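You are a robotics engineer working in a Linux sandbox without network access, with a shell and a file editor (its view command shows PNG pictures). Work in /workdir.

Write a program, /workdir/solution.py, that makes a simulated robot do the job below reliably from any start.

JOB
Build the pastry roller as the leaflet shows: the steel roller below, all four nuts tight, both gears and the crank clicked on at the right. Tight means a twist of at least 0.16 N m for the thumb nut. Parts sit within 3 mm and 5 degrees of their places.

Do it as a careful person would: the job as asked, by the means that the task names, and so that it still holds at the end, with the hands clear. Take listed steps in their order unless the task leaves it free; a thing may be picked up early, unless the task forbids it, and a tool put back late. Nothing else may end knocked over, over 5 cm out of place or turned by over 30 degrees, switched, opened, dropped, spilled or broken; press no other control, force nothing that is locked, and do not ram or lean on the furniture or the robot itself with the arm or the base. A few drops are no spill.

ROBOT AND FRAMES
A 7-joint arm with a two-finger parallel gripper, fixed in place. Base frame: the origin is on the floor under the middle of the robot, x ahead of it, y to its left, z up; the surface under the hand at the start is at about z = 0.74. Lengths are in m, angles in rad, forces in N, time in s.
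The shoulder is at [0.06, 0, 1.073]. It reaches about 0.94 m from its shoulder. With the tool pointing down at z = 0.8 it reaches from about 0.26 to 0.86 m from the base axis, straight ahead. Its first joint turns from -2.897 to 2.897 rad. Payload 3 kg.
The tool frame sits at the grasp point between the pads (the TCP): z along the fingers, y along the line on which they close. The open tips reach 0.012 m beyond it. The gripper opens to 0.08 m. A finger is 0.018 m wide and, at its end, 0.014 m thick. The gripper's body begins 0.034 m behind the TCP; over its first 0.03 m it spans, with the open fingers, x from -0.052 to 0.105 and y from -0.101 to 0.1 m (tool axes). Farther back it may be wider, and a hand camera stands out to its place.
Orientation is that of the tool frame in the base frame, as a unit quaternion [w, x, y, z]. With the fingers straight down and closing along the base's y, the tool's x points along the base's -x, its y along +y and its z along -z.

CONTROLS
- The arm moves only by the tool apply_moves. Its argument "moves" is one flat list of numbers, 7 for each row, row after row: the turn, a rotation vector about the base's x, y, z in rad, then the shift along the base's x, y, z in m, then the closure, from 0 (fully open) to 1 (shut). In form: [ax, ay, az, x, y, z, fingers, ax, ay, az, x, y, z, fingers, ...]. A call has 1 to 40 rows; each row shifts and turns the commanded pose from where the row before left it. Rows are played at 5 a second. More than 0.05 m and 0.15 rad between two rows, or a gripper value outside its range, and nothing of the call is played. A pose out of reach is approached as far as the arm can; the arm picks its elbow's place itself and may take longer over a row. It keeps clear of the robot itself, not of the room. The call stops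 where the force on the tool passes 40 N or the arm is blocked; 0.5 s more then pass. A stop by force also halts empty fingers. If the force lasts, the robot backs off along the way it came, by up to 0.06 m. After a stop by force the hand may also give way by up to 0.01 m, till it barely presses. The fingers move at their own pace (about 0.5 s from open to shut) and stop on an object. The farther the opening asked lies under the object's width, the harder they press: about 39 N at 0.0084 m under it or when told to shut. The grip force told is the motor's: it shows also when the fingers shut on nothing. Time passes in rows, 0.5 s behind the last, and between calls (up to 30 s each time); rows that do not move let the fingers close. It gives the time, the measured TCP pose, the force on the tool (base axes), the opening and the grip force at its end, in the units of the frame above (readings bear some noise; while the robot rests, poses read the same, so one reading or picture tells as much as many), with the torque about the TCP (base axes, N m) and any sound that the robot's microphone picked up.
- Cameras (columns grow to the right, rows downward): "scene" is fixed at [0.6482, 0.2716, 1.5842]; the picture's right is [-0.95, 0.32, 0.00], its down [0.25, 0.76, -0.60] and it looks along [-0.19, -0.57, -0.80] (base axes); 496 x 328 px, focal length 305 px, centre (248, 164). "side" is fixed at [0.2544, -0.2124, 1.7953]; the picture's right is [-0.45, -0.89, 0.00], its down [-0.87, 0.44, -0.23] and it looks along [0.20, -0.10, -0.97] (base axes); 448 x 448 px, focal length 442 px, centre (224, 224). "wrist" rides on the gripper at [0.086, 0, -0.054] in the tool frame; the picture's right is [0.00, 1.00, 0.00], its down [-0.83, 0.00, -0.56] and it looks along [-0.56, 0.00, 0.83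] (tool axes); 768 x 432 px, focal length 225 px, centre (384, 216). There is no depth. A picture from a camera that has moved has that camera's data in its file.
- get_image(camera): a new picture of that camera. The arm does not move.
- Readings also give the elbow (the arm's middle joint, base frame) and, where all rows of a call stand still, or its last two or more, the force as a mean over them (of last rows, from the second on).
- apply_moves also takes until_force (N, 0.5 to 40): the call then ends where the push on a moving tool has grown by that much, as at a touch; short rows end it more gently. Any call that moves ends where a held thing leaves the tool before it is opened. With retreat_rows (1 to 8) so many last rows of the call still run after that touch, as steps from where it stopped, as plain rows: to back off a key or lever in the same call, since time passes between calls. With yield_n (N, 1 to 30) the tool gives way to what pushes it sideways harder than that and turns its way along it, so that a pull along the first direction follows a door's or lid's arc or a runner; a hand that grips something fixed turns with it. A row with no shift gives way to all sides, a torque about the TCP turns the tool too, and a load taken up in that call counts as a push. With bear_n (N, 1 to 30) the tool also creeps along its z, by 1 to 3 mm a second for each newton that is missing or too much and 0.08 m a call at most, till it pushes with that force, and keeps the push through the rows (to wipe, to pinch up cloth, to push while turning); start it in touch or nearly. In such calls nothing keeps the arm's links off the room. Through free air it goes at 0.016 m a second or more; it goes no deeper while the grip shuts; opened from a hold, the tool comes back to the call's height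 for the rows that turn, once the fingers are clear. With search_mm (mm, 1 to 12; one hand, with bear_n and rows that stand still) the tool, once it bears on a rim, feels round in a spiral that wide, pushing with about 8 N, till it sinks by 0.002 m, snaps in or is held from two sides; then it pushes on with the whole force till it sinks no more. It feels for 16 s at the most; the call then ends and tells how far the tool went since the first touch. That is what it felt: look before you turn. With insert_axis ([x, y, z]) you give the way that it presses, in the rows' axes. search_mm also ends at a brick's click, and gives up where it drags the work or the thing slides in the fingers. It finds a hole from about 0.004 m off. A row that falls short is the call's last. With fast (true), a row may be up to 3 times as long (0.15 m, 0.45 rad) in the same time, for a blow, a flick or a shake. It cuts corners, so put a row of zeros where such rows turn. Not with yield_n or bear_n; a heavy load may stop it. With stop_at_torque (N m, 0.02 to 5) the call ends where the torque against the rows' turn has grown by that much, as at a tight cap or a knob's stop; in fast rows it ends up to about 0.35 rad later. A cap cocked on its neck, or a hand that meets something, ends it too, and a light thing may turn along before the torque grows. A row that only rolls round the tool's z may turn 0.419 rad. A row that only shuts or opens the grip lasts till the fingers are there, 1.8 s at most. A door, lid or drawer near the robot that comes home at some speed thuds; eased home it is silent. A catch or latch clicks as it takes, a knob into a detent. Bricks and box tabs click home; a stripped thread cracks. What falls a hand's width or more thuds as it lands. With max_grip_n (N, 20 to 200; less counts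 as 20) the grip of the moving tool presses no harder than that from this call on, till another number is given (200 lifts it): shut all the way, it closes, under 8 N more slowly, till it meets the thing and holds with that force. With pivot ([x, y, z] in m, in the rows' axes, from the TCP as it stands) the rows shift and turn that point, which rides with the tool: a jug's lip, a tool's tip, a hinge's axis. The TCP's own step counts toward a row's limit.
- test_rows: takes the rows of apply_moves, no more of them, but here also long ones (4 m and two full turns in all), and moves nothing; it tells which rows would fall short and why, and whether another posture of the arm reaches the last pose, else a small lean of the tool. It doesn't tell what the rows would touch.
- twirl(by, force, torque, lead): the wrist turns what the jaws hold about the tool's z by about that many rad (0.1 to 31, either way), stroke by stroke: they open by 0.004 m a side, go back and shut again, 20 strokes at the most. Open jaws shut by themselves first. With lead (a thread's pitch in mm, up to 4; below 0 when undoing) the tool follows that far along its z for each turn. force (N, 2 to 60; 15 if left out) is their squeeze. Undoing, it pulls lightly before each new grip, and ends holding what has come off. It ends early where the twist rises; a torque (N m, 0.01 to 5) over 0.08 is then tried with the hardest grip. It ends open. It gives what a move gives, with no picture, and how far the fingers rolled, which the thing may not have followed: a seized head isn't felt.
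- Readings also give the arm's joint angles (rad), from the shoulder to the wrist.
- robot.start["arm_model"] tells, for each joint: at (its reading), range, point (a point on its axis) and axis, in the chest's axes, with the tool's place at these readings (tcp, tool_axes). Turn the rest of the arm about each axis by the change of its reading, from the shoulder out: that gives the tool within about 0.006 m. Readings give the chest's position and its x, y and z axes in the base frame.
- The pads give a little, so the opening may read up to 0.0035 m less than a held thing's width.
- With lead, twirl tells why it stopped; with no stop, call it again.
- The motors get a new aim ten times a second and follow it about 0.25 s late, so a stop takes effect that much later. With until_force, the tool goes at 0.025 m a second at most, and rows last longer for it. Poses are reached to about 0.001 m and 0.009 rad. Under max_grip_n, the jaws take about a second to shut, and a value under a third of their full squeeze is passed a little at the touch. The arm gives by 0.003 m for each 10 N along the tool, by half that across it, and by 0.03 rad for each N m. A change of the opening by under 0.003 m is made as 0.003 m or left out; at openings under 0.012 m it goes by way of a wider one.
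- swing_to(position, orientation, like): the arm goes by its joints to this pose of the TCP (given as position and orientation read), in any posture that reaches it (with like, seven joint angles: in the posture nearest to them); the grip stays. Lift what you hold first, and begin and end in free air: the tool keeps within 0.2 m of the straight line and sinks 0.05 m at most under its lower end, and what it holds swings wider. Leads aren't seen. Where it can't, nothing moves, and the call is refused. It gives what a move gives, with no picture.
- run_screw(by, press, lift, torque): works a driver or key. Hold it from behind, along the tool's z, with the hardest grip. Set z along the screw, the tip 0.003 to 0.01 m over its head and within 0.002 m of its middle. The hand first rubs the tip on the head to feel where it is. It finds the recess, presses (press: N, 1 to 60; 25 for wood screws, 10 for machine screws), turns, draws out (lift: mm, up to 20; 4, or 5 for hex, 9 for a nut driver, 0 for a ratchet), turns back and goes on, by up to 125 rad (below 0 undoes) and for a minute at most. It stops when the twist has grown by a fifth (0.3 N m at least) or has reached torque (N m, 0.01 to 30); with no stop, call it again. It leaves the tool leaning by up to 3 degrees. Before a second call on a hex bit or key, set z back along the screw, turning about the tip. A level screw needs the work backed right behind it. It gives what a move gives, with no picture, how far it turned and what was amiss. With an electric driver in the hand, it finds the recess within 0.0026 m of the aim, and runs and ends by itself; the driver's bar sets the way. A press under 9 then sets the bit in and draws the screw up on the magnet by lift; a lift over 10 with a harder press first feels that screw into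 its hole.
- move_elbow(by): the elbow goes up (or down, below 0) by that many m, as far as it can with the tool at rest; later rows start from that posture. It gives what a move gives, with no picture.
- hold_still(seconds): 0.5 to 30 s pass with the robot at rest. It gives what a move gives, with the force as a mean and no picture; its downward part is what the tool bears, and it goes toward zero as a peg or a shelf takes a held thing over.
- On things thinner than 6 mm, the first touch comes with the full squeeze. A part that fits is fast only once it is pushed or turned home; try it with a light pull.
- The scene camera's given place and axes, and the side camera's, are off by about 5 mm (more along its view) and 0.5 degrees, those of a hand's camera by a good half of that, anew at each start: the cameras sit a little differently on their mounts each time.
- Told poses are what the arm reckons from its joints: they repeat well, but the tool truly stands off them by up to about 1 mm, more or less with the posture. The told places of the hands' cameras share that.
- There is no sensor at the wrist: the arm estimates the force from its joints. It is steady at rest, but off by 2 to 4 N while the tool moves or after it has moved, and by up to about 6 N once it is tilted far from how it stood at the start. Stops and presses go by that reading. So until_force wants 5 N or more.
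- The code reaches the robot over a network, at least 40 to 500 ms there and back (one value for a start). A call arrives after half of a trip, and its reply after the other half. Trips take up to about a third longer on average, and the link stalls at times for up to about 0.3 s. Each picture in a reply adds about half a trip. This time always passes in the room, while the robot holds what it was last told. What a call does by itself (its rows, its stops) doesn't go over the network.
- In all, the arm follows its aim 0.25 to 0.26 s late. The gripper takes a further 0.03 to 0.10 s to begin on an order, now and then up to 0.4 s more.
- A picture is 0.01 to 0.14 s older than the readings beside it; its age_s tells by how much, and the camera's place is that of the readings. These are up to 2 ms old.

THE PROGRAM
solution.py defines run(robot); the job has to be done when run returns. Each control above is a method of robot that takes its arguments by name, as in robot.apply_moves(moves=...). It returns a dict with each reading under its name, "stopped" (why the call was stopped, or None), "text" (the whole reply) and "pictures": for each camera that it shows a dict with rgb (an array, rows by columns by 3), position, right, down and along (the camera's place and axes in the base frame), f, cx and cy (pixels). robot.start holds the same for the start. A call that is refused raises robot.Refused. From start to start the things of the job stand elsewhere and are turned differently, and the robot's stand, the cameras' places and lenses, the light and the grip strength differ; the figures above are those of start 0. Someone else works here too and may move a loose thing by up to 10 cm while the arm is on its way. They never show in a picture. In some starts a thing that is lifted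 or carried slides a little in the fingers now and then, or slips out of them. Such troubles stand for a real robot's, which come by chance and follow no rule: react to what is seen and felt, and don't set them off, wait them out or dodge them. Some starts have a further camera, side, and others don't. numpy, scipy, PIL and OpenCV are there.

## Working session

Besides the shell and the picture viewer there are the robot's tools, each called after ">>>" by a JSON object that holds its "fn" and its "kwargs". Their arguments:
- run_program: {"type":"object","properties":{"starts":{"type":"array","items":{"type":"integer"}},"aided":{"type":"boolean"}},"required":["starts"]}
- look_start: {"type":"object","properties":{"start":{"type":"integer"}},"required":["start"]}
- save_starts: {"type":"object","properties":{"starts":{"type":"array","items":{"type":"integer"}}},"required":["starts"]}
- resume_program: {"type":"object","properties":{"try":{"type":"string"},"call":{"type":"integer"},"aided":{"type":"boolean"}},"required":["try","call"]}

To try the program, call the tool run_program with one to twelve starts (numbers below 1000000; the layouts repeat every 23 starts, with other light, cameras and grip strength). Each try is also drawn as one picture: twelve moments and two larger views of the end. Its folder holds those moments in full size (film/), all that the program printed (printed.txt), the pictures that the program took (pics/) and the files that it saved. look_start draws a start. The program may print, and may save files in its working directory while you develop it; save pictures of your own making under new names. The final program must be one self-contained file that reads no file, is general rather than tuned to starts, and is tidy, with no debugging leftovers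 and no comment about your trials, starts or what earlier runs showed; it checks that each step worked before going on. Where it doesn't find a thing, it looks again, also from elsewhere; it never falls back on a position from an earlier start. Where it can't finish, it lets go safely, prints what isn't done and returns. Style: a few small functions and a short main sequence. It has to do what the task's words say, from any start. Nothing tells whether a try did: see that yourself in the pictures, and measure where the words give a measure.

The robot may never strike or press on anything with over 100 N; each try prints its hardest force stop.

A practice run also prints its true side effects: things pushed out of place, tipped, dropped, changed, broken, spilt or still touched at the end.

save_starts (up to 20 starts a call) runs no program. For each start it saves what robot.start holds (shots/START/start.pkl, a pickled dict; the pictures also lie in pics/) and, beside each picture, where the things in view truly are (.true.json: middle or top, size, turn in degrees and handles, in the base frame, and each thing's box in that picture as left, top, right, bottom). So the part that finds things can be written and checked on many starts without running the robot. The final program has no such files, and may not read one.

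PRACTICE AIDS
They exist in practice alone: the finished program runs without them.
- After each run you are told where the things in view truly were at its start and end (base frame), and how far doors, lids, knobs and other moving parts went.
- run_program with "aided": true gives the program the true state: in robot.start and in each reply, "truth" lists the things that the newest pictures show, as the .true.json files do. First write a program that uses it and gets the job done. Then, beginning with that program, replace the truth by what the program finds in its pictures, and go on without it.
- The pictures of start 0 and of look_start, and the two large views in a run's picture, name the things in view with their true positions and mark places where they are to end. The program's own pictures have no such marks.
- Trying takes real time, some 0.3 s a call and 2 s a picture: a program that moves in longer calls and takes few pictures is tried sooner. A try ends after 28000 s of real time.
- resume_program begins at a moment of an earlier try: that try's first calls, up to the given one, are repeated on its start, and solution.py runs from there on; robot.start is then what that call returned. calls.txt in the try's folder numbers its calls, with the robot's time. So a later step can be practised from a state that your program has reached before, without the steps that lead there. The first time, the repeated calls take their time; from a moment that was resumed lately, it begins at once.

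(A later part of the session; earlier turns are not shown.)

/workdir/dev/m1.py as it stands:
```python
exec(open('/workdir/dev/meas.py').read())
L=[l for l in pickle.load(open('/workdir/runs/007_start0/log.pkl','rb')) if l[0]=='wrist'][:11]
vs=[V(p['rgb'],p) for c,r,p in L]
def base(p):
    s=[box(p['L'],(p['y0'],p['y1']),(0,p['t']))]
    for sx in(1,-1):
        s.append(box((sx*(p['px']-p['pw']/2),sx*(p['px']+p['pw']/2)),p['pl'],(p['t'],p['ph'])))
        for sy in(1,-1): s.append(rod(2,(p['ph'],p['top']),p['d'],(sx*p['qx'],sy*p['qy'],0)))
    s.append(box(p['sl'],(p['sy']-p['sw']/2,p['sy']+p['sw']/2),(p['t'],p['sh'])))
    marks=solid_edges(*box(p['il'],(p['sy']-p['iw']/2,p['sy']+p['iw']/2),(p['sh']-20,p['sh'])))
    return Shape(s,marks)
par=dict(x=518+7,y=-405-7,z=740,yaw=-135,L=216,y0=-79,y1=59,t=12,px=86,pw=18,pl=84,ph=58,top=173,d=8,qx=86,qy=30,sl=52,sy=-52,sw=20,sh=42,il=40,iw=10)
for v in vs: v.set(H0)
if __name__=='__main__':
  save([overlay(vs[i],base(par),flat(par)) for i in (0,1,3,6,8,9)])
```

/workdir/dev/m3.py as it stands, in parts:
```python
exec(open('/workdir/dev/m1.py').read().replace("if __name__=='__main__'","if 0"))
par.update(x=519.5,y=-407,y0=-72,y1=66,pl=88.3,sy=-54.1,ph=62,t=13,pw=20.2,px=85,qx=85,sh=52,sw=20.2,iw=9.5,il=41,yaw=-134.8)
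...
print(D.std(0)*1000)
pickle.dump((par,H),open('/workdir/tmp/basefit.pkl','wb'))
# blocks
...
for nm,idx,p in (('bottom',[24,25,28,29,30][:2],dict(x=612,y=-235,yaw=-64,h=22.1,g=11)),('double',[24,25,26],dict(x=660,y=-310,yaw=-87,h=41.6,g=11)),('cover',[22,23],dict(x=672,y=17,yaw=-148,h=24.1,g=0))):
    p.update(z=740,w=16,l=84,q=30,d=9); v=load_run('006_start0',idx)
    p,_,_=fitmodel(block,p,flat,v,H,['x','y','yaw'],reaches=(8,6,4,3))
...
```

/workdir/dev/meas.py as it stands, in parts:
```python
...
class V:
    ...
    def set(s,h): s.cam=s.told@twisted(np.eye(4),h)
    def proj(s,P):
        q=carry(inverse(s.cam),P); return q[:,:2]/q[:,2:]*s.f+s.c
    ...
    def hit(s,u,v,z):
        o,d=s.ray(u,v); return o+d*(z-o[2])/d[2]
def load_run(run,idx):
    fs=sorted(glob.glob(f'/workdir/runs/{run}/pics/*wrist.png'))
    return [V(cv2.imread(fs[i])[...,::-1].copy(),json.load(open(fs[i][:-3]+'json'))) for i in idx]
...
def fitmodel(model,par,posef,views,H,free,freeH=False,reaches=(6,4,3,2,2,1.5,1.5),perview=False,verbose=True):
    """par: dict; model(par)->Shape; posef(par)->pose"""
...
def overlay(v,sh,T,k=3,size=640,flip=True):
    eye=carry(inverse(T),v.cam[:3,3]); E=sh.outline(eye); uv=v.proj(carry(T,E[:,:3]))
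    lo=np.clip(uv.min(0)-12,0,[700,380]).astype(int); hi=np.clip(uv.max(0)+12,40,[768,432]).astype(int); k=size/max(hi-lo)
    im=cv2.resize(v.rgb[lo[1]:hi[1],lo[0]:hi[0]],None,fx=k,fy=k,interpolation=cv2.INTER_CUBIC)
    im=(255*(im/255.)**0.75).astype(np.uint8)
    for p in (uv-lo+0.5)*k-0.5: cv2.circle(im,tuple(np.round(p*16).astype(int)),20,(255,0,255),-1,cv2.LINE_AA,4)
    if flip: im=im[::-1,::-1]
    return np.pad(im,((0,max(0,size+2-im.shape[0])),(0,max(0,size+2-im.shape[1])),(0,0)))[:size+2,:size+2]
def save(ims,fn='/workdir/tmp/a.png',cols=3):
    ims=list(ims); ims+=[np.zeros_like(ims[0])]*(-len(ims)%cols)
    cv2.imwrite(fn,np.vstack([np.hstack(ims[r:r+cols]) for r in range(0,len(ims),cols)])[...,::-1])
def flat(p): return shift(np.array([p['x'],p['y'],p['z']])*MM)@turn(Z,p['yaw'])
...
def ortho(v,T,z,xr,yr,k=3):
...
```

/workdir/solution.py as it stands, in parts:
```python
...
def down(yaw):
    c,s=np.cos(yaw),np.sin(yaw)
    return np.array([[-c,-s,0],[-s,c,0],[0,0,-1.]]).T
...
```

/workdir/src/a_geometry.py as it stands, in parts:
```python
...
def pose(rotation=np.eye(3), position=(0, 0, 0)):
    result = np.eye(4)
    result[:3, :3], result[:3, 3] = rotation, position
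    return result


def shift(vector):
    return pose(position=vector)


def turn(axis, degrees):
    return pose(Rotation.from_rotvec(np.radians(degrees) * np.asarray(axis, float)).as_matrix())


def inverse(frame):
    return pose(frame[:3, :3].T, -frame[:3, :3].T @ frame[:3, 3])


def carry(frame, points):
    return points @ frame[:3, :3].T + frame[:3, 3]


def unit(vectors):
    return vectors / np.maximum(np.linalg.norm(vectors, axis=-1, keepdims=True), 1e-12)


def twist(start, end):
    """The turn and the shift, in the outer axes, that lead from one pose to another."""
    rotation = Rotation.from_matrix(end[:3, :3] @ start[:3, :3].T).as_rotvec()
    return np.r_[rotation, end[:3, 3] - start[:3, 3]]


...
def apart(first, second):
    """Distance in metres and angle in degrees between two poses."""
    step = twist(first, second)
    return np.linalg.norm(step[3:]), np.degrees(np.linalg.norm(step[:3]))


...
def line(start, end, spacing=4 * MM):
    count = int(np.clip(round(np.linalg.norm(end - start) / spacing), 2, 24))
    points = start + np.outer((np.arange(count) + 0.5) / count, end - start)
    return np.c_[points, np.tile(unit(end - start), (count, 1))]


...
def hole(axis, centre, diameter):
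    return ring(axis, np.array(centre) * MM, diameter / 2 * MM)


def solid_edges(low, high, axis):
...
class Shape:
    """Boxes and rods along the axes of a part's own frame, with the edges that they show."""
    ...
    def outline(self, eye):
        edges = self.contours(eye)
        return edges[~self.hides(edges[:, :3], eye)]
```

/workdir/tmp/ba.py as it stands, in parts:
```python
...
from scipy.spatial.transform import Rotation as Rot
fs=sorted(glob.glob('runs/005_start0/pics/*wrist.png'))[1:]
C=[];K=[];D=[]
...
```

View /workdir/tmp/a.png

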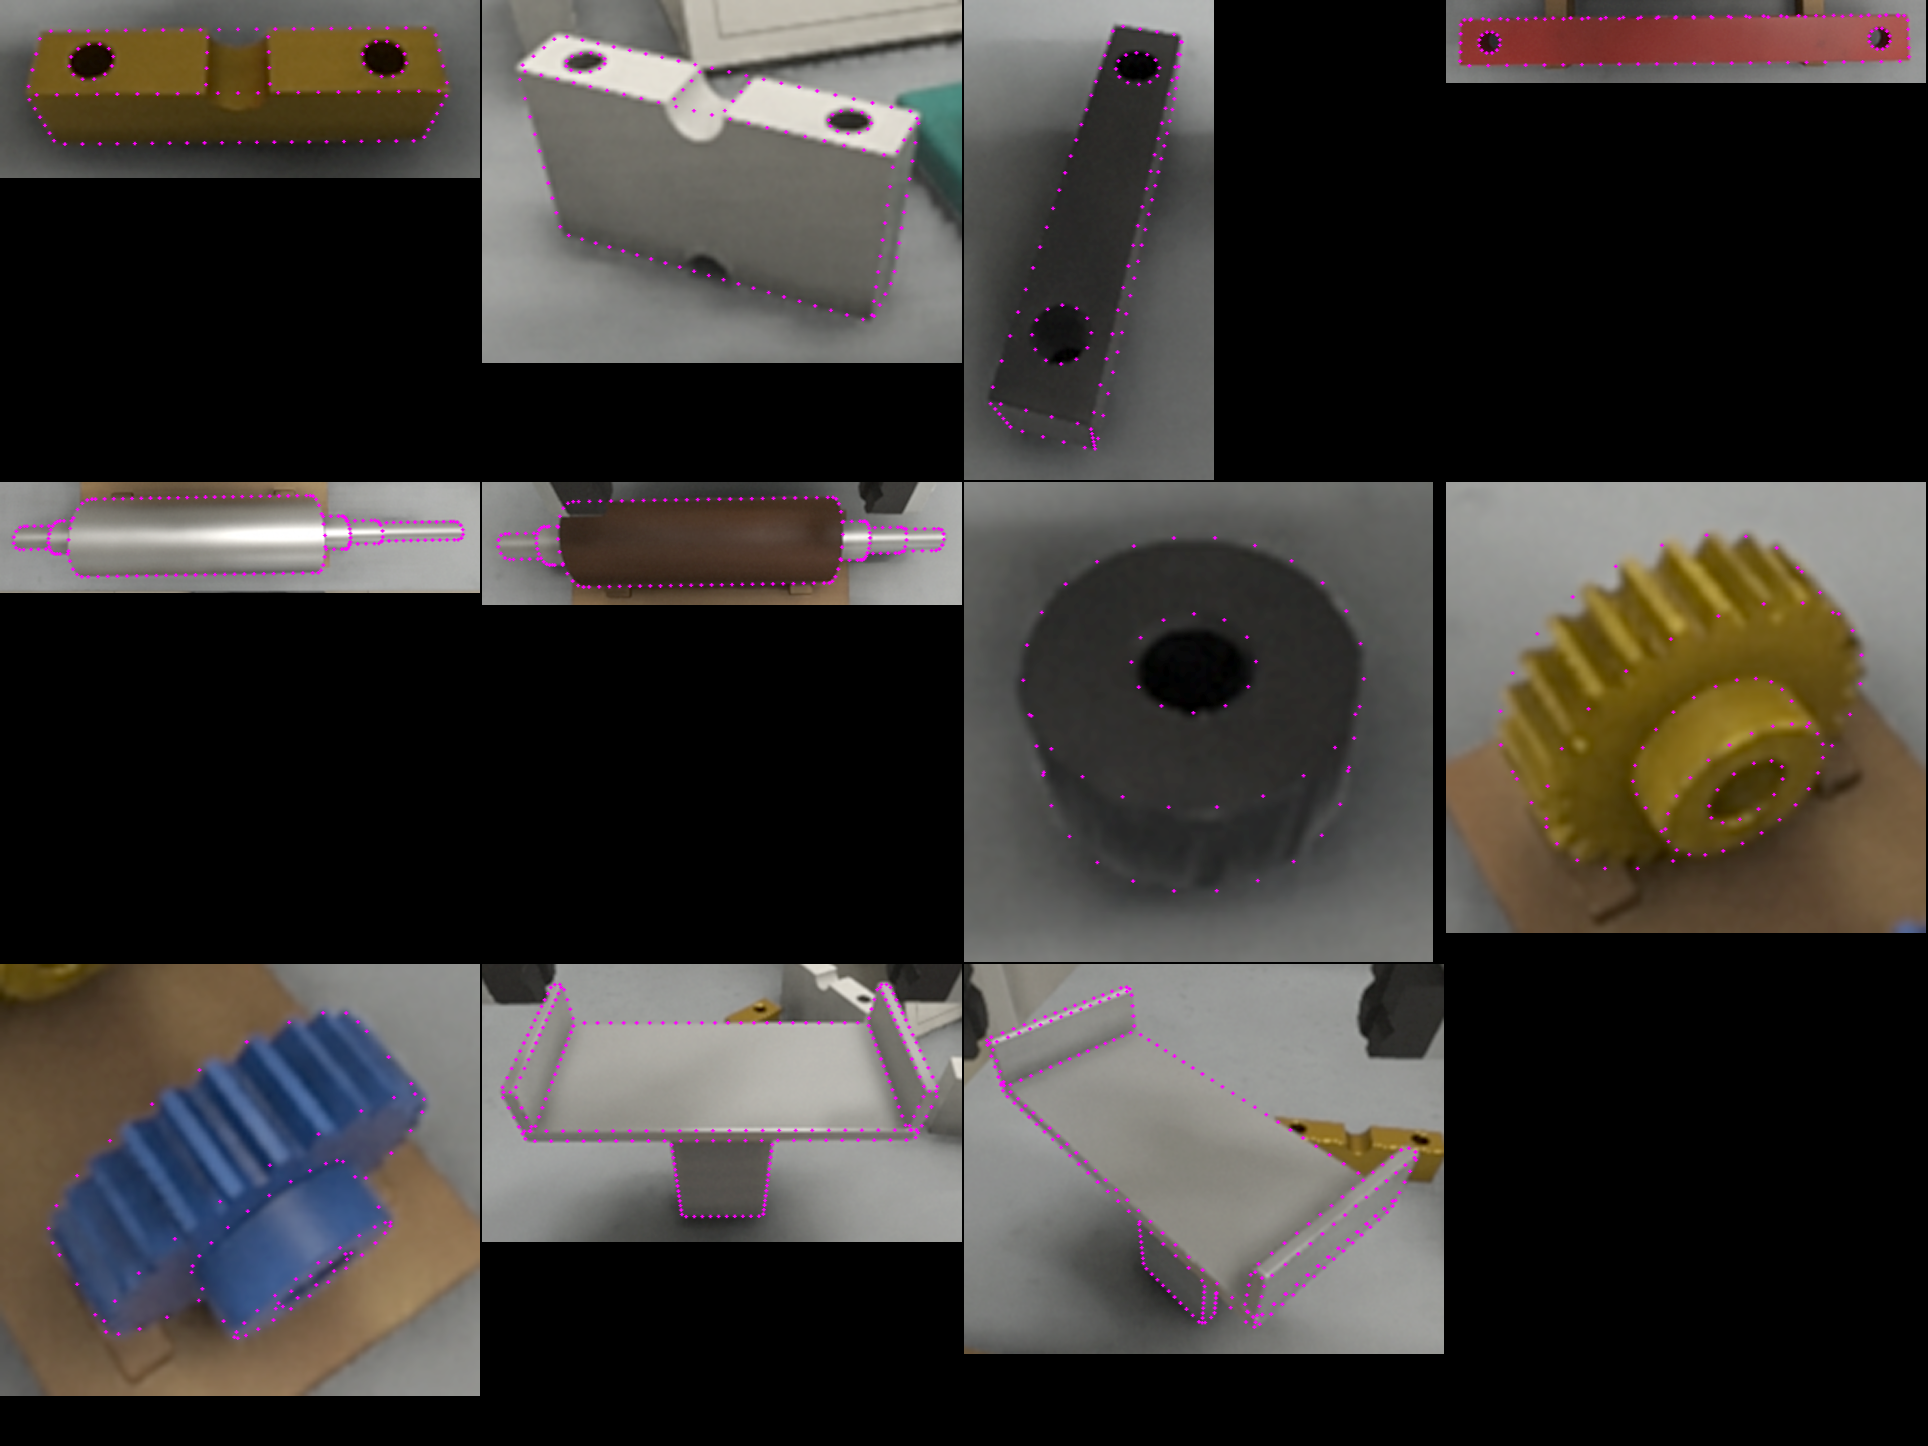

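```bash
cd /workdir; cat > dev/m4.py <<'E'
exec(open('/workdir/dev/m1.py').read().replace("if __name__=='__main__'","if 0"))
par,H=pickle.load(open('/workdir/tmp/basefit.pkl','rb')); par.update(qx=85,qy=30,px=85,z=740)
fr=[k for k in par if k not in('qx','qy','px','z')]
par,H,D=fitmodel(base,par,flat,vs,H,fr,freeH=True,perview=True,reaches=(3,2,2,1.5,1.5,1.5))
pickle.dump((par,H),open('/workdir/tmp/basefit2.pkl','wb'))
ims=[]
def crank(p): return Shape([rod(0,(0,p['hl']),p['hd']),box((p['a0'],p['a1']),(-p['al'],-10),p['aw']),rod(0,(p['a1'],p['e']),p['gd'],(0,-p['r'],0))],[hole(0,(0,0,0),p['d'])])
v=load_run('006_start0',range(7,13)); p=dict(x=314.3,y=-586,z=752,yaw=-162,hl=27,hd=24,a0=18.5,a1=24.5,al=70,aw=15,e=70,gd=22.2,r=62,d=10)
def cp(p): return flat(p)@turn(X,p['roll'])@turn(X,180)
p['roll']=0
p,_,_=fitmodel(crank,p,cp,v,H,['x','y','yaw'],reaches=(10,8,6,5,4)); p,_,_=fitmodel(crank,p,cp,v,H,list(p),reaches=(8,6,4,3,2,2)); ims+=[overlay(v[i],crank(p),cp(p),size=480) for i in (0,1,2,5)]
save(ims,cols=4)
def o(i,x,y,yaw,z,xr,yr):
    v=load_run('006_start0',[i])[0]; v.set(H); return cv2.resize(ortho(v,flat(dict(x=x,y=y,z=740,yaw=yaw)),z,xr,yr,k=2.4),(480,320))
a=[o(16,380.4,-236.5,-134,6,(-100,100),(-40,93)),o(6,219,-523.6,-136.8,6,(-60,140),(-66,67)),o(19,542,-61.8,-135,12,(-100,100),(-40,93)),o(29,784,-128,-135,10,(-100,100),(-66,67))]
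im=cv2.imread('/workdir/tmp/a.png')[:400,:1920]; cv2.imwrite('/workdir/tmp/a.png',np.vstack([im,np.hstack(a)[...,::-1]]))
# leaflet
v=load_run('005_start0',[1,2,3,5,9,11])
def leaf(p): return Shape([box(p['w'],(0,p['t']),(0,p['h']))])
def lp(p): return flat(p)@turn(X,-p['lean'])
for q in v: q.set(H)
def tri(rs):
    A=sum(np.eye(3)-np.outer(d,d) for o,d in rs); b=sum((np.eye(3)-np.outer(d,d))@o for o,d in rs); return np.linalg.solve(A,b)
f=lambda u,w:(767-(u/2.4-0.5),431-(w/2.4-0.5))
A=v[1].hit(*f(511,926),0.741);B=v[1].hit(*f(1318,952),0.741); print(A,B,np.linalg.norm(A-B))
p=dict(x=(A+B)[0]*500,y=(A+B)[1]*500,z=741,yaw=np.degrees(np.arctan2(*(B-A)[1::-1])),lean=27,w=np.linalg.norm(A-B)*1000,t=2,h=310)
p,_,_=fitmodel(leaf,p,lp,v,H,['lean','h'],reaches=(30,20,10,6));p,_,_=fitmodel(leaf,p,lp,v,H,[k for k in p if k!='t'],reaches=(10,6,4,3,2))
ims=[overlay(v[1],leaf(p),lp(p),size=480)]
LL=[l for l in pickle.load(open('/workdir/runs/007_start0/log.pkl','rb')) if l[0]=='wrist'][11:16]
def fing(w):
    w*=500; return Shape([box(18,(s*w,s*(w+14)),(-9,9)) for s in(1,-1)]+[box(40,204,(-100,-37))])
for c,r,pp in LL[1:4]:
    q=V(pp['rgb'],pp); q.set(H); T=q.told@inverse(MOUNT); E=fing(r['width']).outline(carry(inverse(T),q.cam[:3,3])); uv=q.proj(carry(T,E[:,:3]))
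    im=cv2.resize(q.rgb[272:432,304:464],None,fx=3,fy=3,interpolation=cv2.INTER_CUBIC); im=(255*(im/255.)**0.6).astype(np.uint8)
    for u in (uv-[304,272]+.5)*3: cv2.circle(im,tuple(u.astype(int)),1,(255,0,255),-1)
    ims.append(np.pad(im[::-1,::-1],((0,2),(0,2),(0,0))))
im=cv2.imread('/workdir/tmp/a.png'); cv2.imwrite('/workdir/tmp/a.png',np.vstack([im,np.hstack(ims)[:,:1920,::-1]]))
E
python3 dev/m4.py
```

```text
{'x': 519.47, 'y': -406.9, 'yaw': -134.84, 'L': 214.78, 'y0': -71.36, 'y1': 65.3, 't': 14.24, 'pw': 18.66, 'pl': 86.72, 'ph': 61.78, 'top': 171.76, 'd': 7.61, 'sl': 52.32, 'sy': -53.03, 'sw': 20.25, 'sh': 52.29, 'il': 40.8, 'iw': 8.88} H [-7.16 -0.1   2.69 -1.64 -2.98  2.61] res 0.24
{'x': 314.69, 'y': -585.37, 'yaw': -160.38} H [-7.16 -0.1   2.69 -1.64 -2.98  2.61] res 1.116
{'x': 315.64, 'y': -586.53, 'z': 751.27, 'yaw': -159.54, 'hl': 22.88, 'hd': 21.9, 'a0': 19.51, 'a1': 19.52, 'al': 65.94, 'aw': 13.19, 'e': 69.75, 'gd': 21.81, 'r': 61.66, 'd': 8.8, 'roll': -1.34} H [-7.16 -0.1   2.69 -1.64 -2.98  2.61] res 0.4
[ 0.71 -0.38  0.74] [ 0.39 -0.66  0.74] 0.42473140570630863
{'lean': 29.84, 'h': 304.04} H [-7.16 -0.1   2.69 -1.64 -2.98  2.61] res 0.523
{'x': 550.19, 'y': -520.29, 'z': 745.26, 'yaw': -137.83, 'lean': 30.04, 'w': 420.88, 'h': 300.64} H [-7.16 -0.1   2.69 -1.64 -2.98  2.61] res 0.297
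```

View /workdir/tmp/a.png

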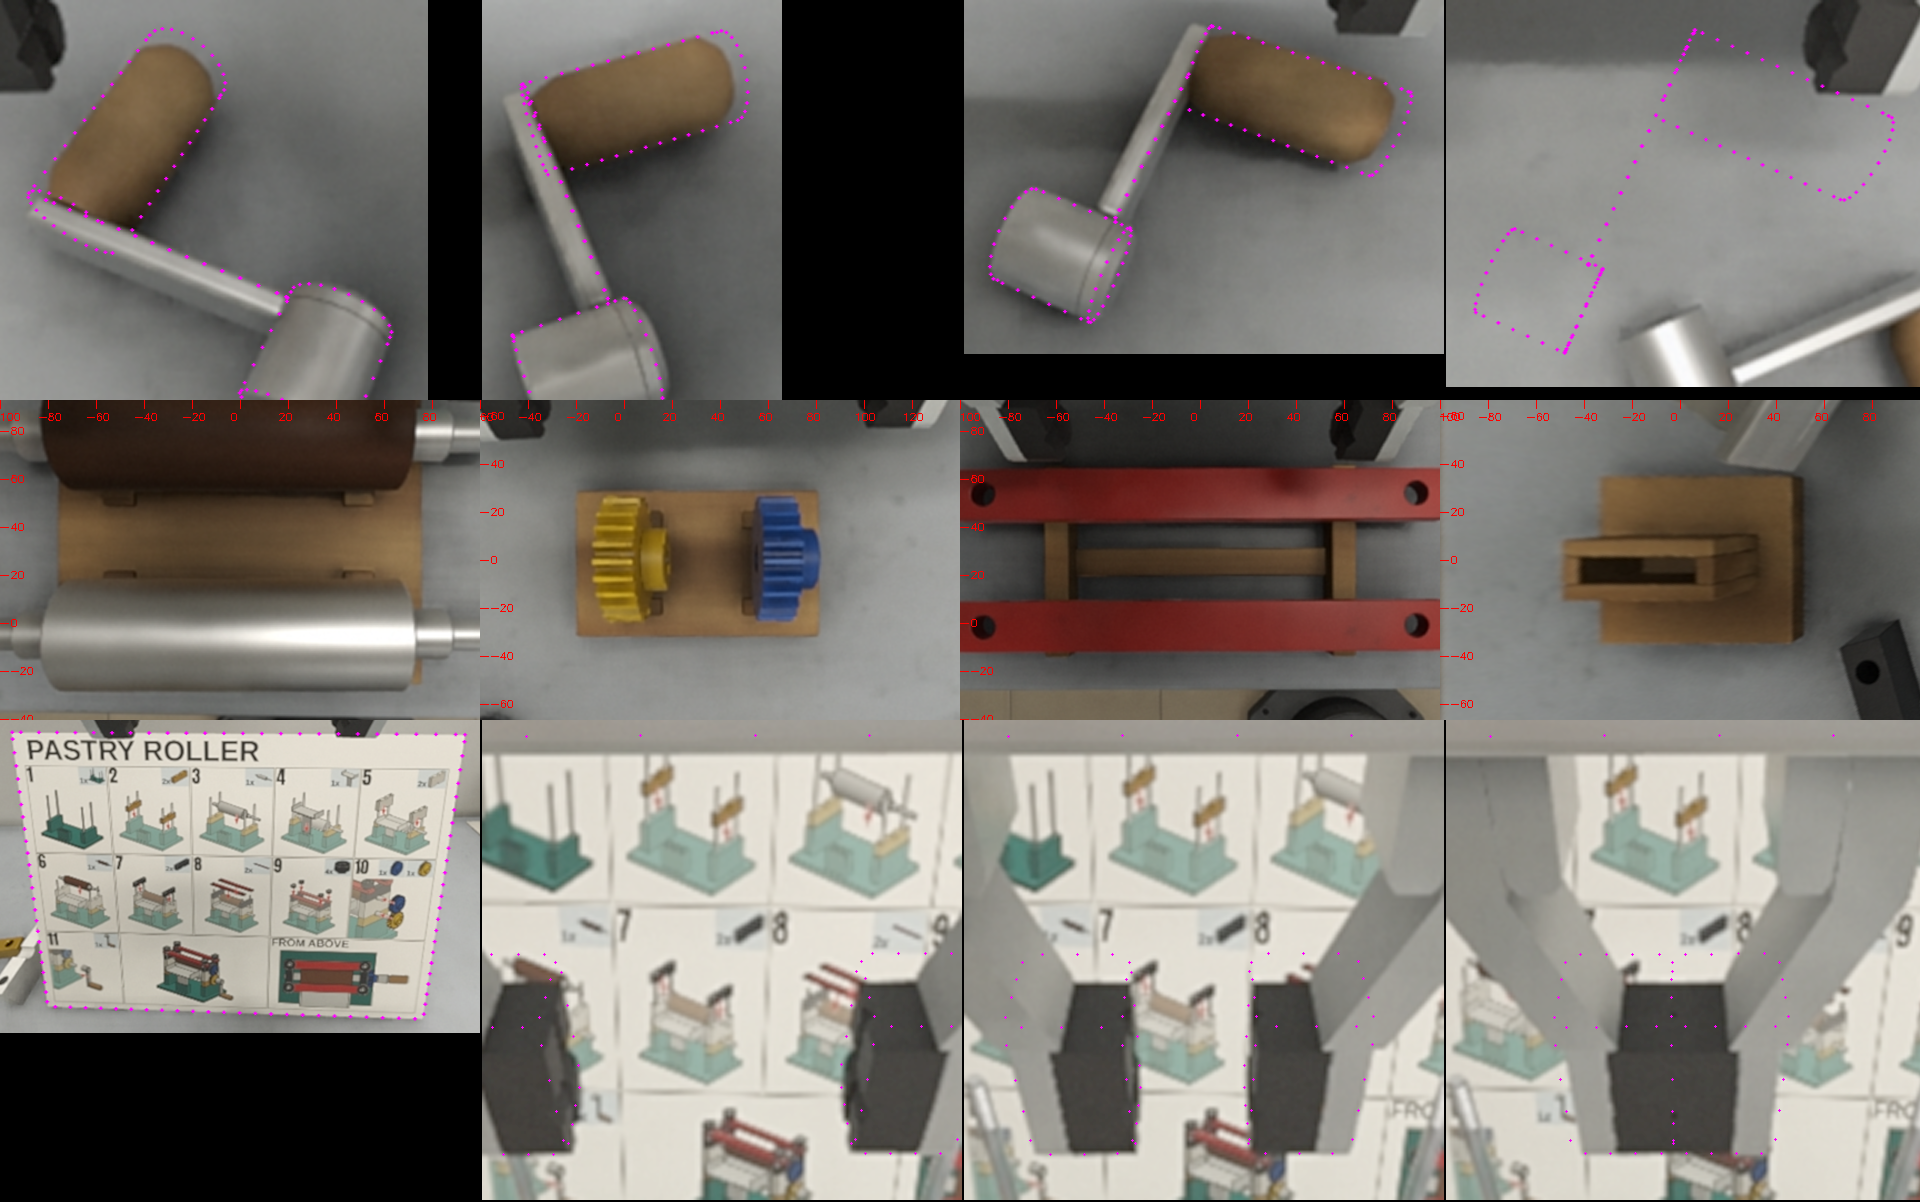

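```bash
cd /workdir
cat > src/b_parts.py <<'E'


# ---------------------------------------------------------------- the parts (sizes in mm)

POSTS = [(x, y) for x in (-85, 85) for y in (-30, 30)]
POST_TOP = 173 * MM
HALF_TURN = turn(Z, 180)


def at(x=0, y=0, z=0):
    return shift(np.array([x, y, z]) * MM)


def grip(centre, width, closing, approach, cost=0.0):
    """A tool pose in a part's frame, the part's width between the pads, and how poor a hold it is."""
    axes = np.array([np.cross(closing, approach), closing, approach]).T
    return pose(axes, np.array(centre) * MM), width * MM, cost


def grips(centre, width, closing, approach, tilts, cost=0.0):
    """The grips about one closing line, tilted by each of the angles, with the hand either way round."""
    return [grip(centre, width, side * closing, turn(closing, tilt)[:3, :3] @ approach, cost + abs(tilt) / 45)
            for tilt in tilts for side in (1, -1)]


class Kind:
    """A sort of part: its shape and paint, the poses it rests in, its symmetries and its grips."""

    def __init__(self, name, shape, paint, rests, twins=(), holds=(), axle=None):
        self.name, self.shape, self.paint, self.rests = name, shape, paint, rests
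        self.twins, self.holds, self.axle = [np.eye(4), *twins], holds, axle


def block(name, height, paint, grooves):
    top = height / 2
    marks = [hole(2, (0, y, z), 9.2) for y in (-30, 30) for z in (-top, top)]
    for side in grooves:
        marks += [line(np.array([-8, y, side * top]) * MM, np.array([8, y, side * top]) * MM) for y in (-6.3, 6.3)]
        arcs = np.vstack([hole(0, (x, 0, side * top), 12.6) for x in (-8, 8)])
        marks.append(arcs[np.abs(arcs[:, 2]) < top * MM])
    shape = Shape([box(16, 84, height)], marks)
    for side in grooves:
        points, along_y = shape.edges[:, :3] / MM, np.abs(shape.edges[:, 4]) > 0.999
        shape.edges = shape.edges[~(along_y & (np.abs(points[:, 1]) < 6.3) & (side * points[:, 2] > top - 0.1))]
    holds = [hold for y in (0, -15, 15, -30, 30)
             for hold in grips((0, y, top - 6), 16, X, -Z, range(-45, 46, 15), abs(y) / 30)]
    flips = [turn(X, 180), turn(Y, 180)] if len(grooves) == 2 else []
    return Kind(name, shape, paint, [at(z=top)], [HALF_TURN] + flips, holds)


def roller(name, reach, paint):
    shape = Shape([rod(0, 120, 40), rod(0, (60, 76), 18), rod(0, (-76, -60), 18), rod(0, (76, 94), 12),
                   rod(0, (-96, -76), 12), rod(0, (94, reach), 10)])
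    holds = [hold for x in (0, -15, 15) for hold in grips((x, 0, 2), 40, Y, -Z, (0, -15, 15), abs(x) / 15)]
    return Kind(name, shape, paint, [at(z=28)], holds=holds, axle=X)


def gear(name, paint):
    shape = Shape([rod(0, 12, 43), rod(0, (6, 14), 22)], [hole(0, (x, 0, 0), 10.4) for x in (-6, 14)])
    holds = grips((8, 0, 0), 41, Y, turn(Y, 50)[:3, :3] @ -Z, (0, -5, 5, -10, 10, 20, 30, 40))
    return Kind(name, shape, paint, [at(z=28)], holds=holds, axle=X)


BASE = Kind('base', Shape(
    [box(216, (-72, 66), (0, 14)), box(52.6, (-63.3, -42.7), (14, 52.5))]
    + [box((x - 9.3, x + 9.3), 87, (14, 62)) for x in (-85, 85)]
    + [rod(2, (62, 172.5), 7.8, (x, y, 0)) for x, y in POSTS],
    solid_edges(*box(41, (-57.5, -48.5), (45, 52.5)))), 'teal', [at()])
LEAFLET = Kind('leaflet', Shape([box(420, (0, 2), (0, 300))]), 'cream', [at(z=4) @ turn(X, -30)])
HOLDER = Kind('holder', Shape([box(80, 70, (0, 10)), box(53, 21, (10, 40))], solid_edges(*box(41, 9, (30, 40)))),
              'wood', [at()], [HALF_TURN])
BOTTOM = block('bottom bearing', 22, 'yellow', [1])
DOUBLE = block('double bearing', 41.6, 'white', [1, -1])
COVER = block('bearing cover', 24, 'black', [-1])
STEEL = roller('steel roller', 137, 'steel')
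WOODEN = roller('wooden roller', 113, 'brown')
YELLOW = gear('yellow gear', 'yellow')
BLUE = gear('blue gear', 'blue')
FEED = Kind('feed table', Shape([box(116, 54, (32, 36)), box(40, 8, (-52, 32)), box((-58, -54.5), 54, (36, 52)),
                                 box((54.5, 58), 54, (36, 52))]), 'steel', [at(z=52), at(z=62)], [HALF_TURN],
            grips((0, 0, 37), 54, Y, -Z, range(-30, 31, 15)))
BAR = Kind('cross bar', Shape([box(196, 20, 8)], [hole(2, (x, 0, z), 9.3) for x in (-85, 85) for z in (-4, 4)]),
           'red', [at(z=16)], [HALF_TURN, turn(X, 180), turn(Y, 180)],
           [hold for x in (0, -20, 20) for hold in grips((x, 0, 2), 20, Y, -Z, (0, -15, 15, -30, 30), abs(x) / 20)])
NUT = Kind('thumb nut', Shape([rod(2, (-3.5, 8.5), 27.6), rod(2, (-8.5, -3.5), 18)],
                              [hole(2, (0, 0, z), 8.6) for z in (-8.5, 8.5)]),
           'black', [at(z=8.5)], holds=grips((0, 0, 5), 28, Y, -Z, (0,)), axle=Z)
CRANK = Kind('crank', Shape([rod(0, (21, 64), 22, (0, 0, -60)), rod(0, (0, 23), 22), box((15, 20), 13, (-66, -11))],
                            [hole(0, (0, 0, 0), 10)]), 'wood', [at(z=11) @ turn(X, 90), at(z=11) @ turn(X, -90)],
             holds=[hold for side in (1, -1) for hold in grips((38, 3 * side, -60), 22, Z, -side * Y, (0, -15, 15))])
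E
cat > src/d_arm.py <<'E'


# ---------------------------------------------------------------- the arm

class Trouble(Exception):
    """A step did not go as planned."""


class Kinematics:
    """Where the joints put the tool and the links, and which joint angles reach a pose."""

    def __init__(self, start):
        model = start['arm_model']
        chest = pose(np.array(start['chest axes']).T, start['chest position'])
        self.zero, self.limits = np.array(model['at']), np.array(model['range'])
        self.points = carry(chest, np.array(model['point']))
        self.axes = unit(np.array(model['axis']) @ chest[:3, :3].T)
        self.tool = chest @ pose(Rotation.from_matrix(np.array(model['tool_axes']).T).as_matrix(), model['tcp'])
        self.shoulder = self.points[1]

    def forward(self, joints):
        """The tool's pose, and a point on each joint's axis with the axis."""
        spins = Rotation.from_rotvec(self.axes * (joints - self.zero)[:, None]).as_matrix()
        moved, points, axes = np.eye(4), [], []
        for spin, point, axis in zip(spins, self.points, self.axes):
            points.append(carry(moved, point))
            axes.append(moved[:3, :3] @ axis)
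            moved = moved @ pose(spin, point - spin @ point)
        return moved @ self.tool, np.array(points), np.array(axes)

    def solve(self, goal, joints):
        """Joint angles near the given ones that reach the goal clear of their limits, or None."""
        low, high = self.limits[:, 0] + 0.12, self.limits[:, 1] - 0.12
        low[3] = 0.62
        for count in range(40):
            tool, points, axes = self.forward(joints)
            error = twist(tool, goal)
            if count > 2 and np.abs(error).max() < 5e-4:
                return joints
            jacobian = np.c_[axes, np.cross(axes, tool[:3, 3] - points)].T
            solver = jacobian.T @ np.linalg.inv(jacobian @ jacobian.T + 1e-4 * np.eye(6))
            ease = -0.5 * joints * (np.arange(7) == 2) * (count < 8)
            step = solver @ (error - jacobian @ ease) + ease
            joints = np.clip(joints + step * min(1, 0.6 / np.abs(step).max()), low, high)
        return None

    def posture(self, goal):
        """The plain, elbow-up joint angles for a pose, or None."""
        offset = goal[:3, 3] - 0.2 * goal[:3, 2] - self.shoulder
        if np.linalg.norm(offset) > 0.81:
            return None
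        joints = np.array([np.arctan2(offset[1], offset[0]), 0.4, 0, 1.8, 0, 1.0, 0])
        rolls = np.linspace(*self.limits[6], 9)[1:-1]
        seeds = sorted((np.r_[joints[:6], roll] for roll in rolls), key=lambda q: apart(self.forward(q)[0], goal)[1])
        return self.solve(goal, seeds[0])


class Arm:
    """Moves the tool through poses, and keeps the newest readings."""

    def __init__(self, robot):
        self.robot, self.model, self.closure = robot, Kinematics(robot.start), 0.0
        self.read(robot.start)
        self.aim = self.tool

    def read(self, reply):
        self.reply, self.width = reply, reply['width']
        self.tool = pose(Rotation.from_quat(np.roll(reply['orientation'], -1)).as_matrix(), reply['position'])
        self.joints, self.force = np.array(reply['joint angles']), np.array(reply['force'])
        return reply

    def act(self, control, **arguments):
        """Runs a control after which the commanded pose is the one reached."""
        self.read(getattr(self.robot, control)(**arguments))
        self.aim = self.tool
        return self.reply

    def move(self, *goals, pace=0.04, rest=0, **options):
        """Goes straight from goal to goal; tells why it was stopped, or None."""
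        rows = []
        for goal in goals:
            step = twist(self.aim, goal)
            count = int(max(np.linalg.norm(step[:3]) / 0.14, np.linalg.norm(step[3:]) / pace)) + 1
            rows += [[*(step / count), self.closure]] * count
            self.aim = goal
        rows += [[0] * 6 + [self.closure]] * rest
        for first in range(0, len(rows), 40):
            reply = self.read(self.robot.apply_moves(moves=np.ravel(rows[first:first + 40]).tolist(), **options))
            if reply['stopped'] or 'bear_n' in options:
                self.aim = self.tool
                return reply['stopped']
        if apart(self.aim, self.tool)[0] > 12 * MM:
            self.aim = self.tool
            return 'fell short'
        return None

    def jaws(self, opening, **options):
        self.closure = float(np.clip(1 - opening / 0.08, 0, 1))
        self.move(rest=2, **options)
E
cat > dev/build.py <<'E'
import sys,glob
parts=sorted(glob.glob('/workdir/src/*.py'))
s=''.join(open(p).read() for p in parts)
for extra in sys.argv[1:]: s+='\n\n'+open(extra).read()
open('/workdir/solution.py','w').write(s)
E
cat > dev/rec.py <<'E'
import pickle as _pk, os as _os, time as _tm
class Rec:
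    """dev: records calls"""
    def __init__(s,robot):
        s.r=robot; s.start=robot.start; s.Refused=robot.Refused; s.n=0; s.f=open('calls.log','w'); s.pics=[]; s.last=robot.start
    def __getattr__(s,name):
        fn=getattr(s.r,name)
        def call(**kw):
            s.n+=1
            try: r=fn(**kw)
            except s.Refused as e:
                s.f.write(f'#{s.n} {name} REFUSED {e}\n'); s.f.flush(); raise
            k={a:(f'{len(b)//7} rows' if a=='moves' else b) for a,b in kw.items()}
            skip=('chest','elbow','joints allow','stops so far')
            s.f.write(f'#{s.n} {name} {k} | '+' | '.join(l for l in r['text'].split('\n') if not l.startswith(skip))+'\n'); s.f.flush()
            if 'position' in r: s.last=r
            return r
        return call
E
cat > dev/t_survey.py <<'E'
def run(robot):
    rec=Rec(robot); arm=Arm(rec); out=[]
    t=[t for t in robot.start['truth'] if t['name']=='roller base'][0]; B=np.array(t['centre']); B[2]=0.74
    a=np.radians(34.2); MOUNT=pose(np.array([[0,1,0],[-np.cos(a),0,-np.sin(a)],[-np.sin(a),0,np.cos(a)]]).T,[0.0862,0,-0.0555])
    def vp(p,heading,pitch,d):
        cam=shift(p)@turn(Z,heading)@turn(Y,pitch)@pose(np.array([Y,Z,X]).T)@shift(-d*Z)
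        return cam@inverse(MOUNT)
    def go(T):
        q=arm.model.posture(T)
        if q is None: print('no ik',T[:3,3]); return
        n=int(np.abs(q-arm.joints).max()/0.25)+1
        path=[arm.model.forward(arm.joints+(q-arm.joints)*k/n)[0] for k in range(1,n+1)]
        s=arm.move(*path,rest=1)
        rec.f.write(f'   plan {q.round(2)} got {arm.joints.round(2)} {s}\n')
        r=rec.get_image(camera='wrist'); out.append((r['pictures']['wrist'],arm.width,r['truth']))
    az=np.degrees(np.arctan2(B[1],B[0]-0.06))
    arm.move(pose(arm.aim[:3,:3],[*arm.aim[:2,3],1.08]))
    for h,p in ((0,60),(25,80),(-25,80)): go(vp(B,az+h,p,0.42))
    for h,p in ((-70,60),(0,56),(0,80),(70,60),(90,85)): go(vp(B+0.06*Z,az+h,p,0.27))
    for r,das,d in ((0.45,(-50,-25,0,25,50,70),0.30),(0.72,(55,37,20,0,-20,-38),0.37)):
        for da in das:
            go(vp(np.array([0.06,0,0.74])+turn(Z,az+da)[:3,0]*r,az+da,75 if r<0.6 else 72,d))
    _pk.dump(out,open('survey.pkl','wb'))
E
python3 dev/build.py dev/rec.py dev/t_survey.py
```

```text
(no output)
```

>>> {"fn": "run_program", "kwargs": {"starts": [0,1], "aided": true}}

```text
start 0: the program ran to its end; ended at 55 s after 41 calls; force stops 0; side effects: none; picture: runs/008_start0/film.png
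truly, at the start (base frame, m): roller base middle [0.518, -0.405, 0.826], turned -135.0 degrees; bottom bearing middle [0.612, -0.235, 0.751], turned -64.0 degrees; bottom bearing middle [0.826, -0.346, 0.751], turned 141.0 degrees; double bearing middle [0.66, -0.31, 0.761], turned -87.0 degrees; double bearing middle [0.764, -0.385, 0.761], turned -140.0 degrees; bearing cover middle [0.67, -0.144, 0.752], turned -119.0 degrees; bearing cover middle [0.672, 0.017, 0.752], turned -148.0 degrees; steel roller middle [0.367, -0.251, 0.768], turned 136.0 degrees; wooden roller middle [0.427, -0.293, 0.768], turned 136.0 degrees; feed table middle [0.804, -0.23, 0.792], turned 11.0 degrees; cross bar middle [0.542, -0.062, 0.756], turned -135.0 degrees; cross bar middle [0.579, -0.099, 0.756], turned -135.0 degrees; yellow gear middle [0.212, -0.531, 0.768], turned 133.0 degrees; blue gear middle [0.174, -0.566, 0.768], turned 133.0 degrees; thumb nut middle [0.288, -0.392, 0.748], turned 125.0 degrees; thumb nut middle [0.209, -0.427, 0.748], turned -31.0 degrees
truly, at the end (base frame, m): roller base middle [0.518, -0.405, 0.826], turned -135.0 degrees; bottom bearing middle [0.612, -0.235, 0.751], turned -64.0 degrees; bottom bearing middle [0.826, -0.346, 0.751], turned 141.0 degrees; double bearing middle [0.66, -0.31, 0.761], turned -87.0 degrees; double bearing middle [0.764, -0.385, 0.761], turned -140.0 degrees; bearing cover middle [0.67, -0.144, 0.752], turned -119.0 degrees; bearing cover middle [0.672, 0.017, 0.752], turned -148.0 degrees; steel roller middle [0.367, -0.251, 0.768], turned 136.0 degrees; wooden roller middle [0.427, -0.293, 0.768], turned 136.0 degrees; feed table middle [0.804, -0.23, 0.792], turned 11.0 degrees; cross bar middle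 [0.542, -0.062, 0.756], turned -135.0 degrees; cross bar middle [0.579, -0.099, 0.756], turned -135.0 degrees; yellow gear middle [0.212, -0.531, 0.768], turned 133.0 degrees; blue gear middle [0.174, -0.566, 0.768], turned 133.0 degrees; thumb nut middle [0.288, -0.392, 0.748], turned 125.0 degrees; thumb nut middle [0.209, -0.427, 0.748], turned -31.0 degrees

start 1: the program ran to its end; ended at 66 s after 41 calls; force stops 0; side effects: none; picture: runs/008_start1/film.png
truly, at the start (base frame, m): roller base middle [0.408, 0.51, 0.826], turned -44.0 degrees; bottom bearing middle [0.27, 0.64, 0.751], turned -32.0 degrees; bottom bearing middle [0.382, 0.709, 0.751], turned 52.0 degrees; double bearing middle [0.337, 0.633, 0.761], turned -40.0 degrees; double bearing middle [0.558, 0.537, 0.761], turned 44.0 degrees; bearing cover middle [0.088, 0.698, 0.752], turned -159.0 degrees; bearing cover middle [0.283, 0.772, 0.752], turned 86.0 degrees; steel roller middle [0.248, 0.389, 0.768], turned -144.0 degrees; wooden roller middle [0.299, 0.441, 0.768], turned -144.0 degrees; feed table middle [0.209, 0.867, 0.762], turned -137.0 degrees; cross bar middle [0.036, 0.592, 0.756], turned -47.0 degrees; cross bar middle [0.074, 0.628, 0.756], turned -47.0 degrees; yellow gear middle [0.498, 0.153, 0.768], turned -130.0 degrees; blue gear middle [0.539, 0.12, 0.768], turned -130.0 degrees; thumb nut middle [0.408, 0.338, 0.748], turned 36.0 degrees; thumb nut middle [0.421, 0.233, 0.748], turned 159.0 degrees
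truly, at the end (base frame, m): roller base middle [0.408, 0.51, 0.826], turned -44.0 degrees; bottom bearing middle [0.27, 0.64, 0.751], turned -32.0 degrees; bottom bearing middle [0.382, 0.709, 0.751], turned 52.0 degrees; double bearing middle [0.337, 0.633, 0.761], turned -40.0 degrees; double bearing middle [0.558, 0.537, 0.761], turned 44.0 degrees; bearing cover middle [0.088, 0.698, 0.752], turned -159.0 degrees; bearing cover middle [0.283, 0.772, 0.752], turned 86.0 degrees; steel roller middle [0.248, 0.389, 0.768], turned -144.0 degrees; wooden roller middle [0.299, 0.441, 0.768], turned -144.0 degrees; feed table middle [0.209, 0.867, 0.762], turned -137.0 degrees; cross bar middle [0.036, 0.592, 0.756], turned -47.0 degrees; cross bar middle [0.074, 0.628, 0.756], turned -47.0 degrees; yellow gear middle [0.498, 0.153, 0.768], turned -130.0 degrees; blue gear middle [0.539, 0.12, 0.768], turned -130.0 degrees; thumb nut middle [0.408, 0.338, 0.748], turned 36.0 degrees; thumb nut middle [0.421, 0.233, 0.748], turned 159.0 degrees
```

```bash
cd /workdir; grep plan runs/$(ls runs | tail -1)/calls.log
```

```text
   plan [ 0.98 -0.1  -0.    2.25 -0.    1.07  0.  ] got [ 1.22 -0.11 -0.24  2.25 -0.03  1.07  0.02] None
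   plan [ 1.01  0.43  0.01  1.44 -0.16  1.66 -0.37] got [ 1.22  0.44 -0.26  1.45 -0.07  1.65 -0.44] None
   plan [0.89 0.43 0.04 1.44 0.14 1.66 0.39] got [ 1.17  0.44 -0.31  1.44  0.26  1.68  0.3 ] None
   plan [1.02 0.28 0.02 1.96 0.08 0.92 1.24] got [ 1.44  0.3  -0.42  1.96  0.24  0.94  1.13] None
   plan [ 0.98  0.14 -0.01  2.17  0.    0.83 -0.  ] got [ 1.28  0.15 -0.31  2.17  0.06  0.84 -0.05] None
   plan [ 0.98  0.6  -0.    1.39  0.    1.57 -0.  ] got [ 1.21  0.62 -0.32  1.4   0.16  1.57 -0.1 ] None
   plan [ 0.94  0.28 -0.03  1.96 -0.08  0.92 -1.24] got [ 1.06  0.28 -0.17  1.97 -0.04  0.92 -1.27] None
   plan [ 1.24  0.36 -0.11  1.85 -0.53  1.09 -1.12] got [ 1.33  0.36 -0.21  1.85 -0.49  1.07 -1.14] None
   plan [ 0.11  0.03 -0.01  2.33  0.    1.12 -0.  ] got [ 0.8   0.03 -0.7   2.33  0.02  1.12 -0.02] None
   plan [ 0.54  0.03 -0.01  2.33  0.    1.12 -0.  ] got [ 0.98  0.03 -0.44  2.33  0.01  1.12 -0.01] None
   plan [ 0.98  0.03 -0.01  2.33  0.    1.12 -0.  ] got [ 1.17  0.03 -0.19  2.33  0.    1.13 -0.  ] None
   plan [ 1.42  0.03 -0.01  2.33  0.    1.12 -0.  ] got [ 1.35  0.02  0.06  2.33 -0.    1.12  0.  ] None
   plan [ 1.85  0.03 -0.01  2.33  0.    1.12 -0.  ] got [ 1.53  0.03  0.31  2.33 -0.01  1.12  0.01] None
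   plan [ 2.2   0.03 -0.01  2.33  0.    1.12 -0.  ] got [ 0.78  0.19  1.43  2.33 -0.19  1.14  0.15] None
   plan [ 1.94  0.64 -0.    1.24  0.    1.54 -0.  ] got [ 1.41  0.81  0.83  1.22 -0.5   1.63  0.26] None
   plan [ 1.62  0.64 -0.    1.24  0.    1.54 -0.  ] got [ 1.13  0.78  0.76  1.22 -0.45  1.61  0.23] None
   plan [ 1.32  0.64 -0.    1.24  0.    1.54 -0.  ] got [ 0.87  0.75  0.69  1.23 -0.41  1.59  0.21] None
   plan [ 0.98  0.64 -0.    1.24  0.    1.54 -0.  ] got [ 0.6   0.71  0.56  1.24 -0.32  1.57  0.17] None
   plan [ 0.63  0.64 -0.    1.24  0.    1.54 -0.  ] got [ 0.31  0.69  0.47  1.23 -0.26  1.57  0.14] None
   plan [ 0.31  0.64 -0.    1.24  0.    1.54 -0.  ] got [ 0.08  0.66  0.34  1.24 -0.19  1.55  0.1 ] None
```

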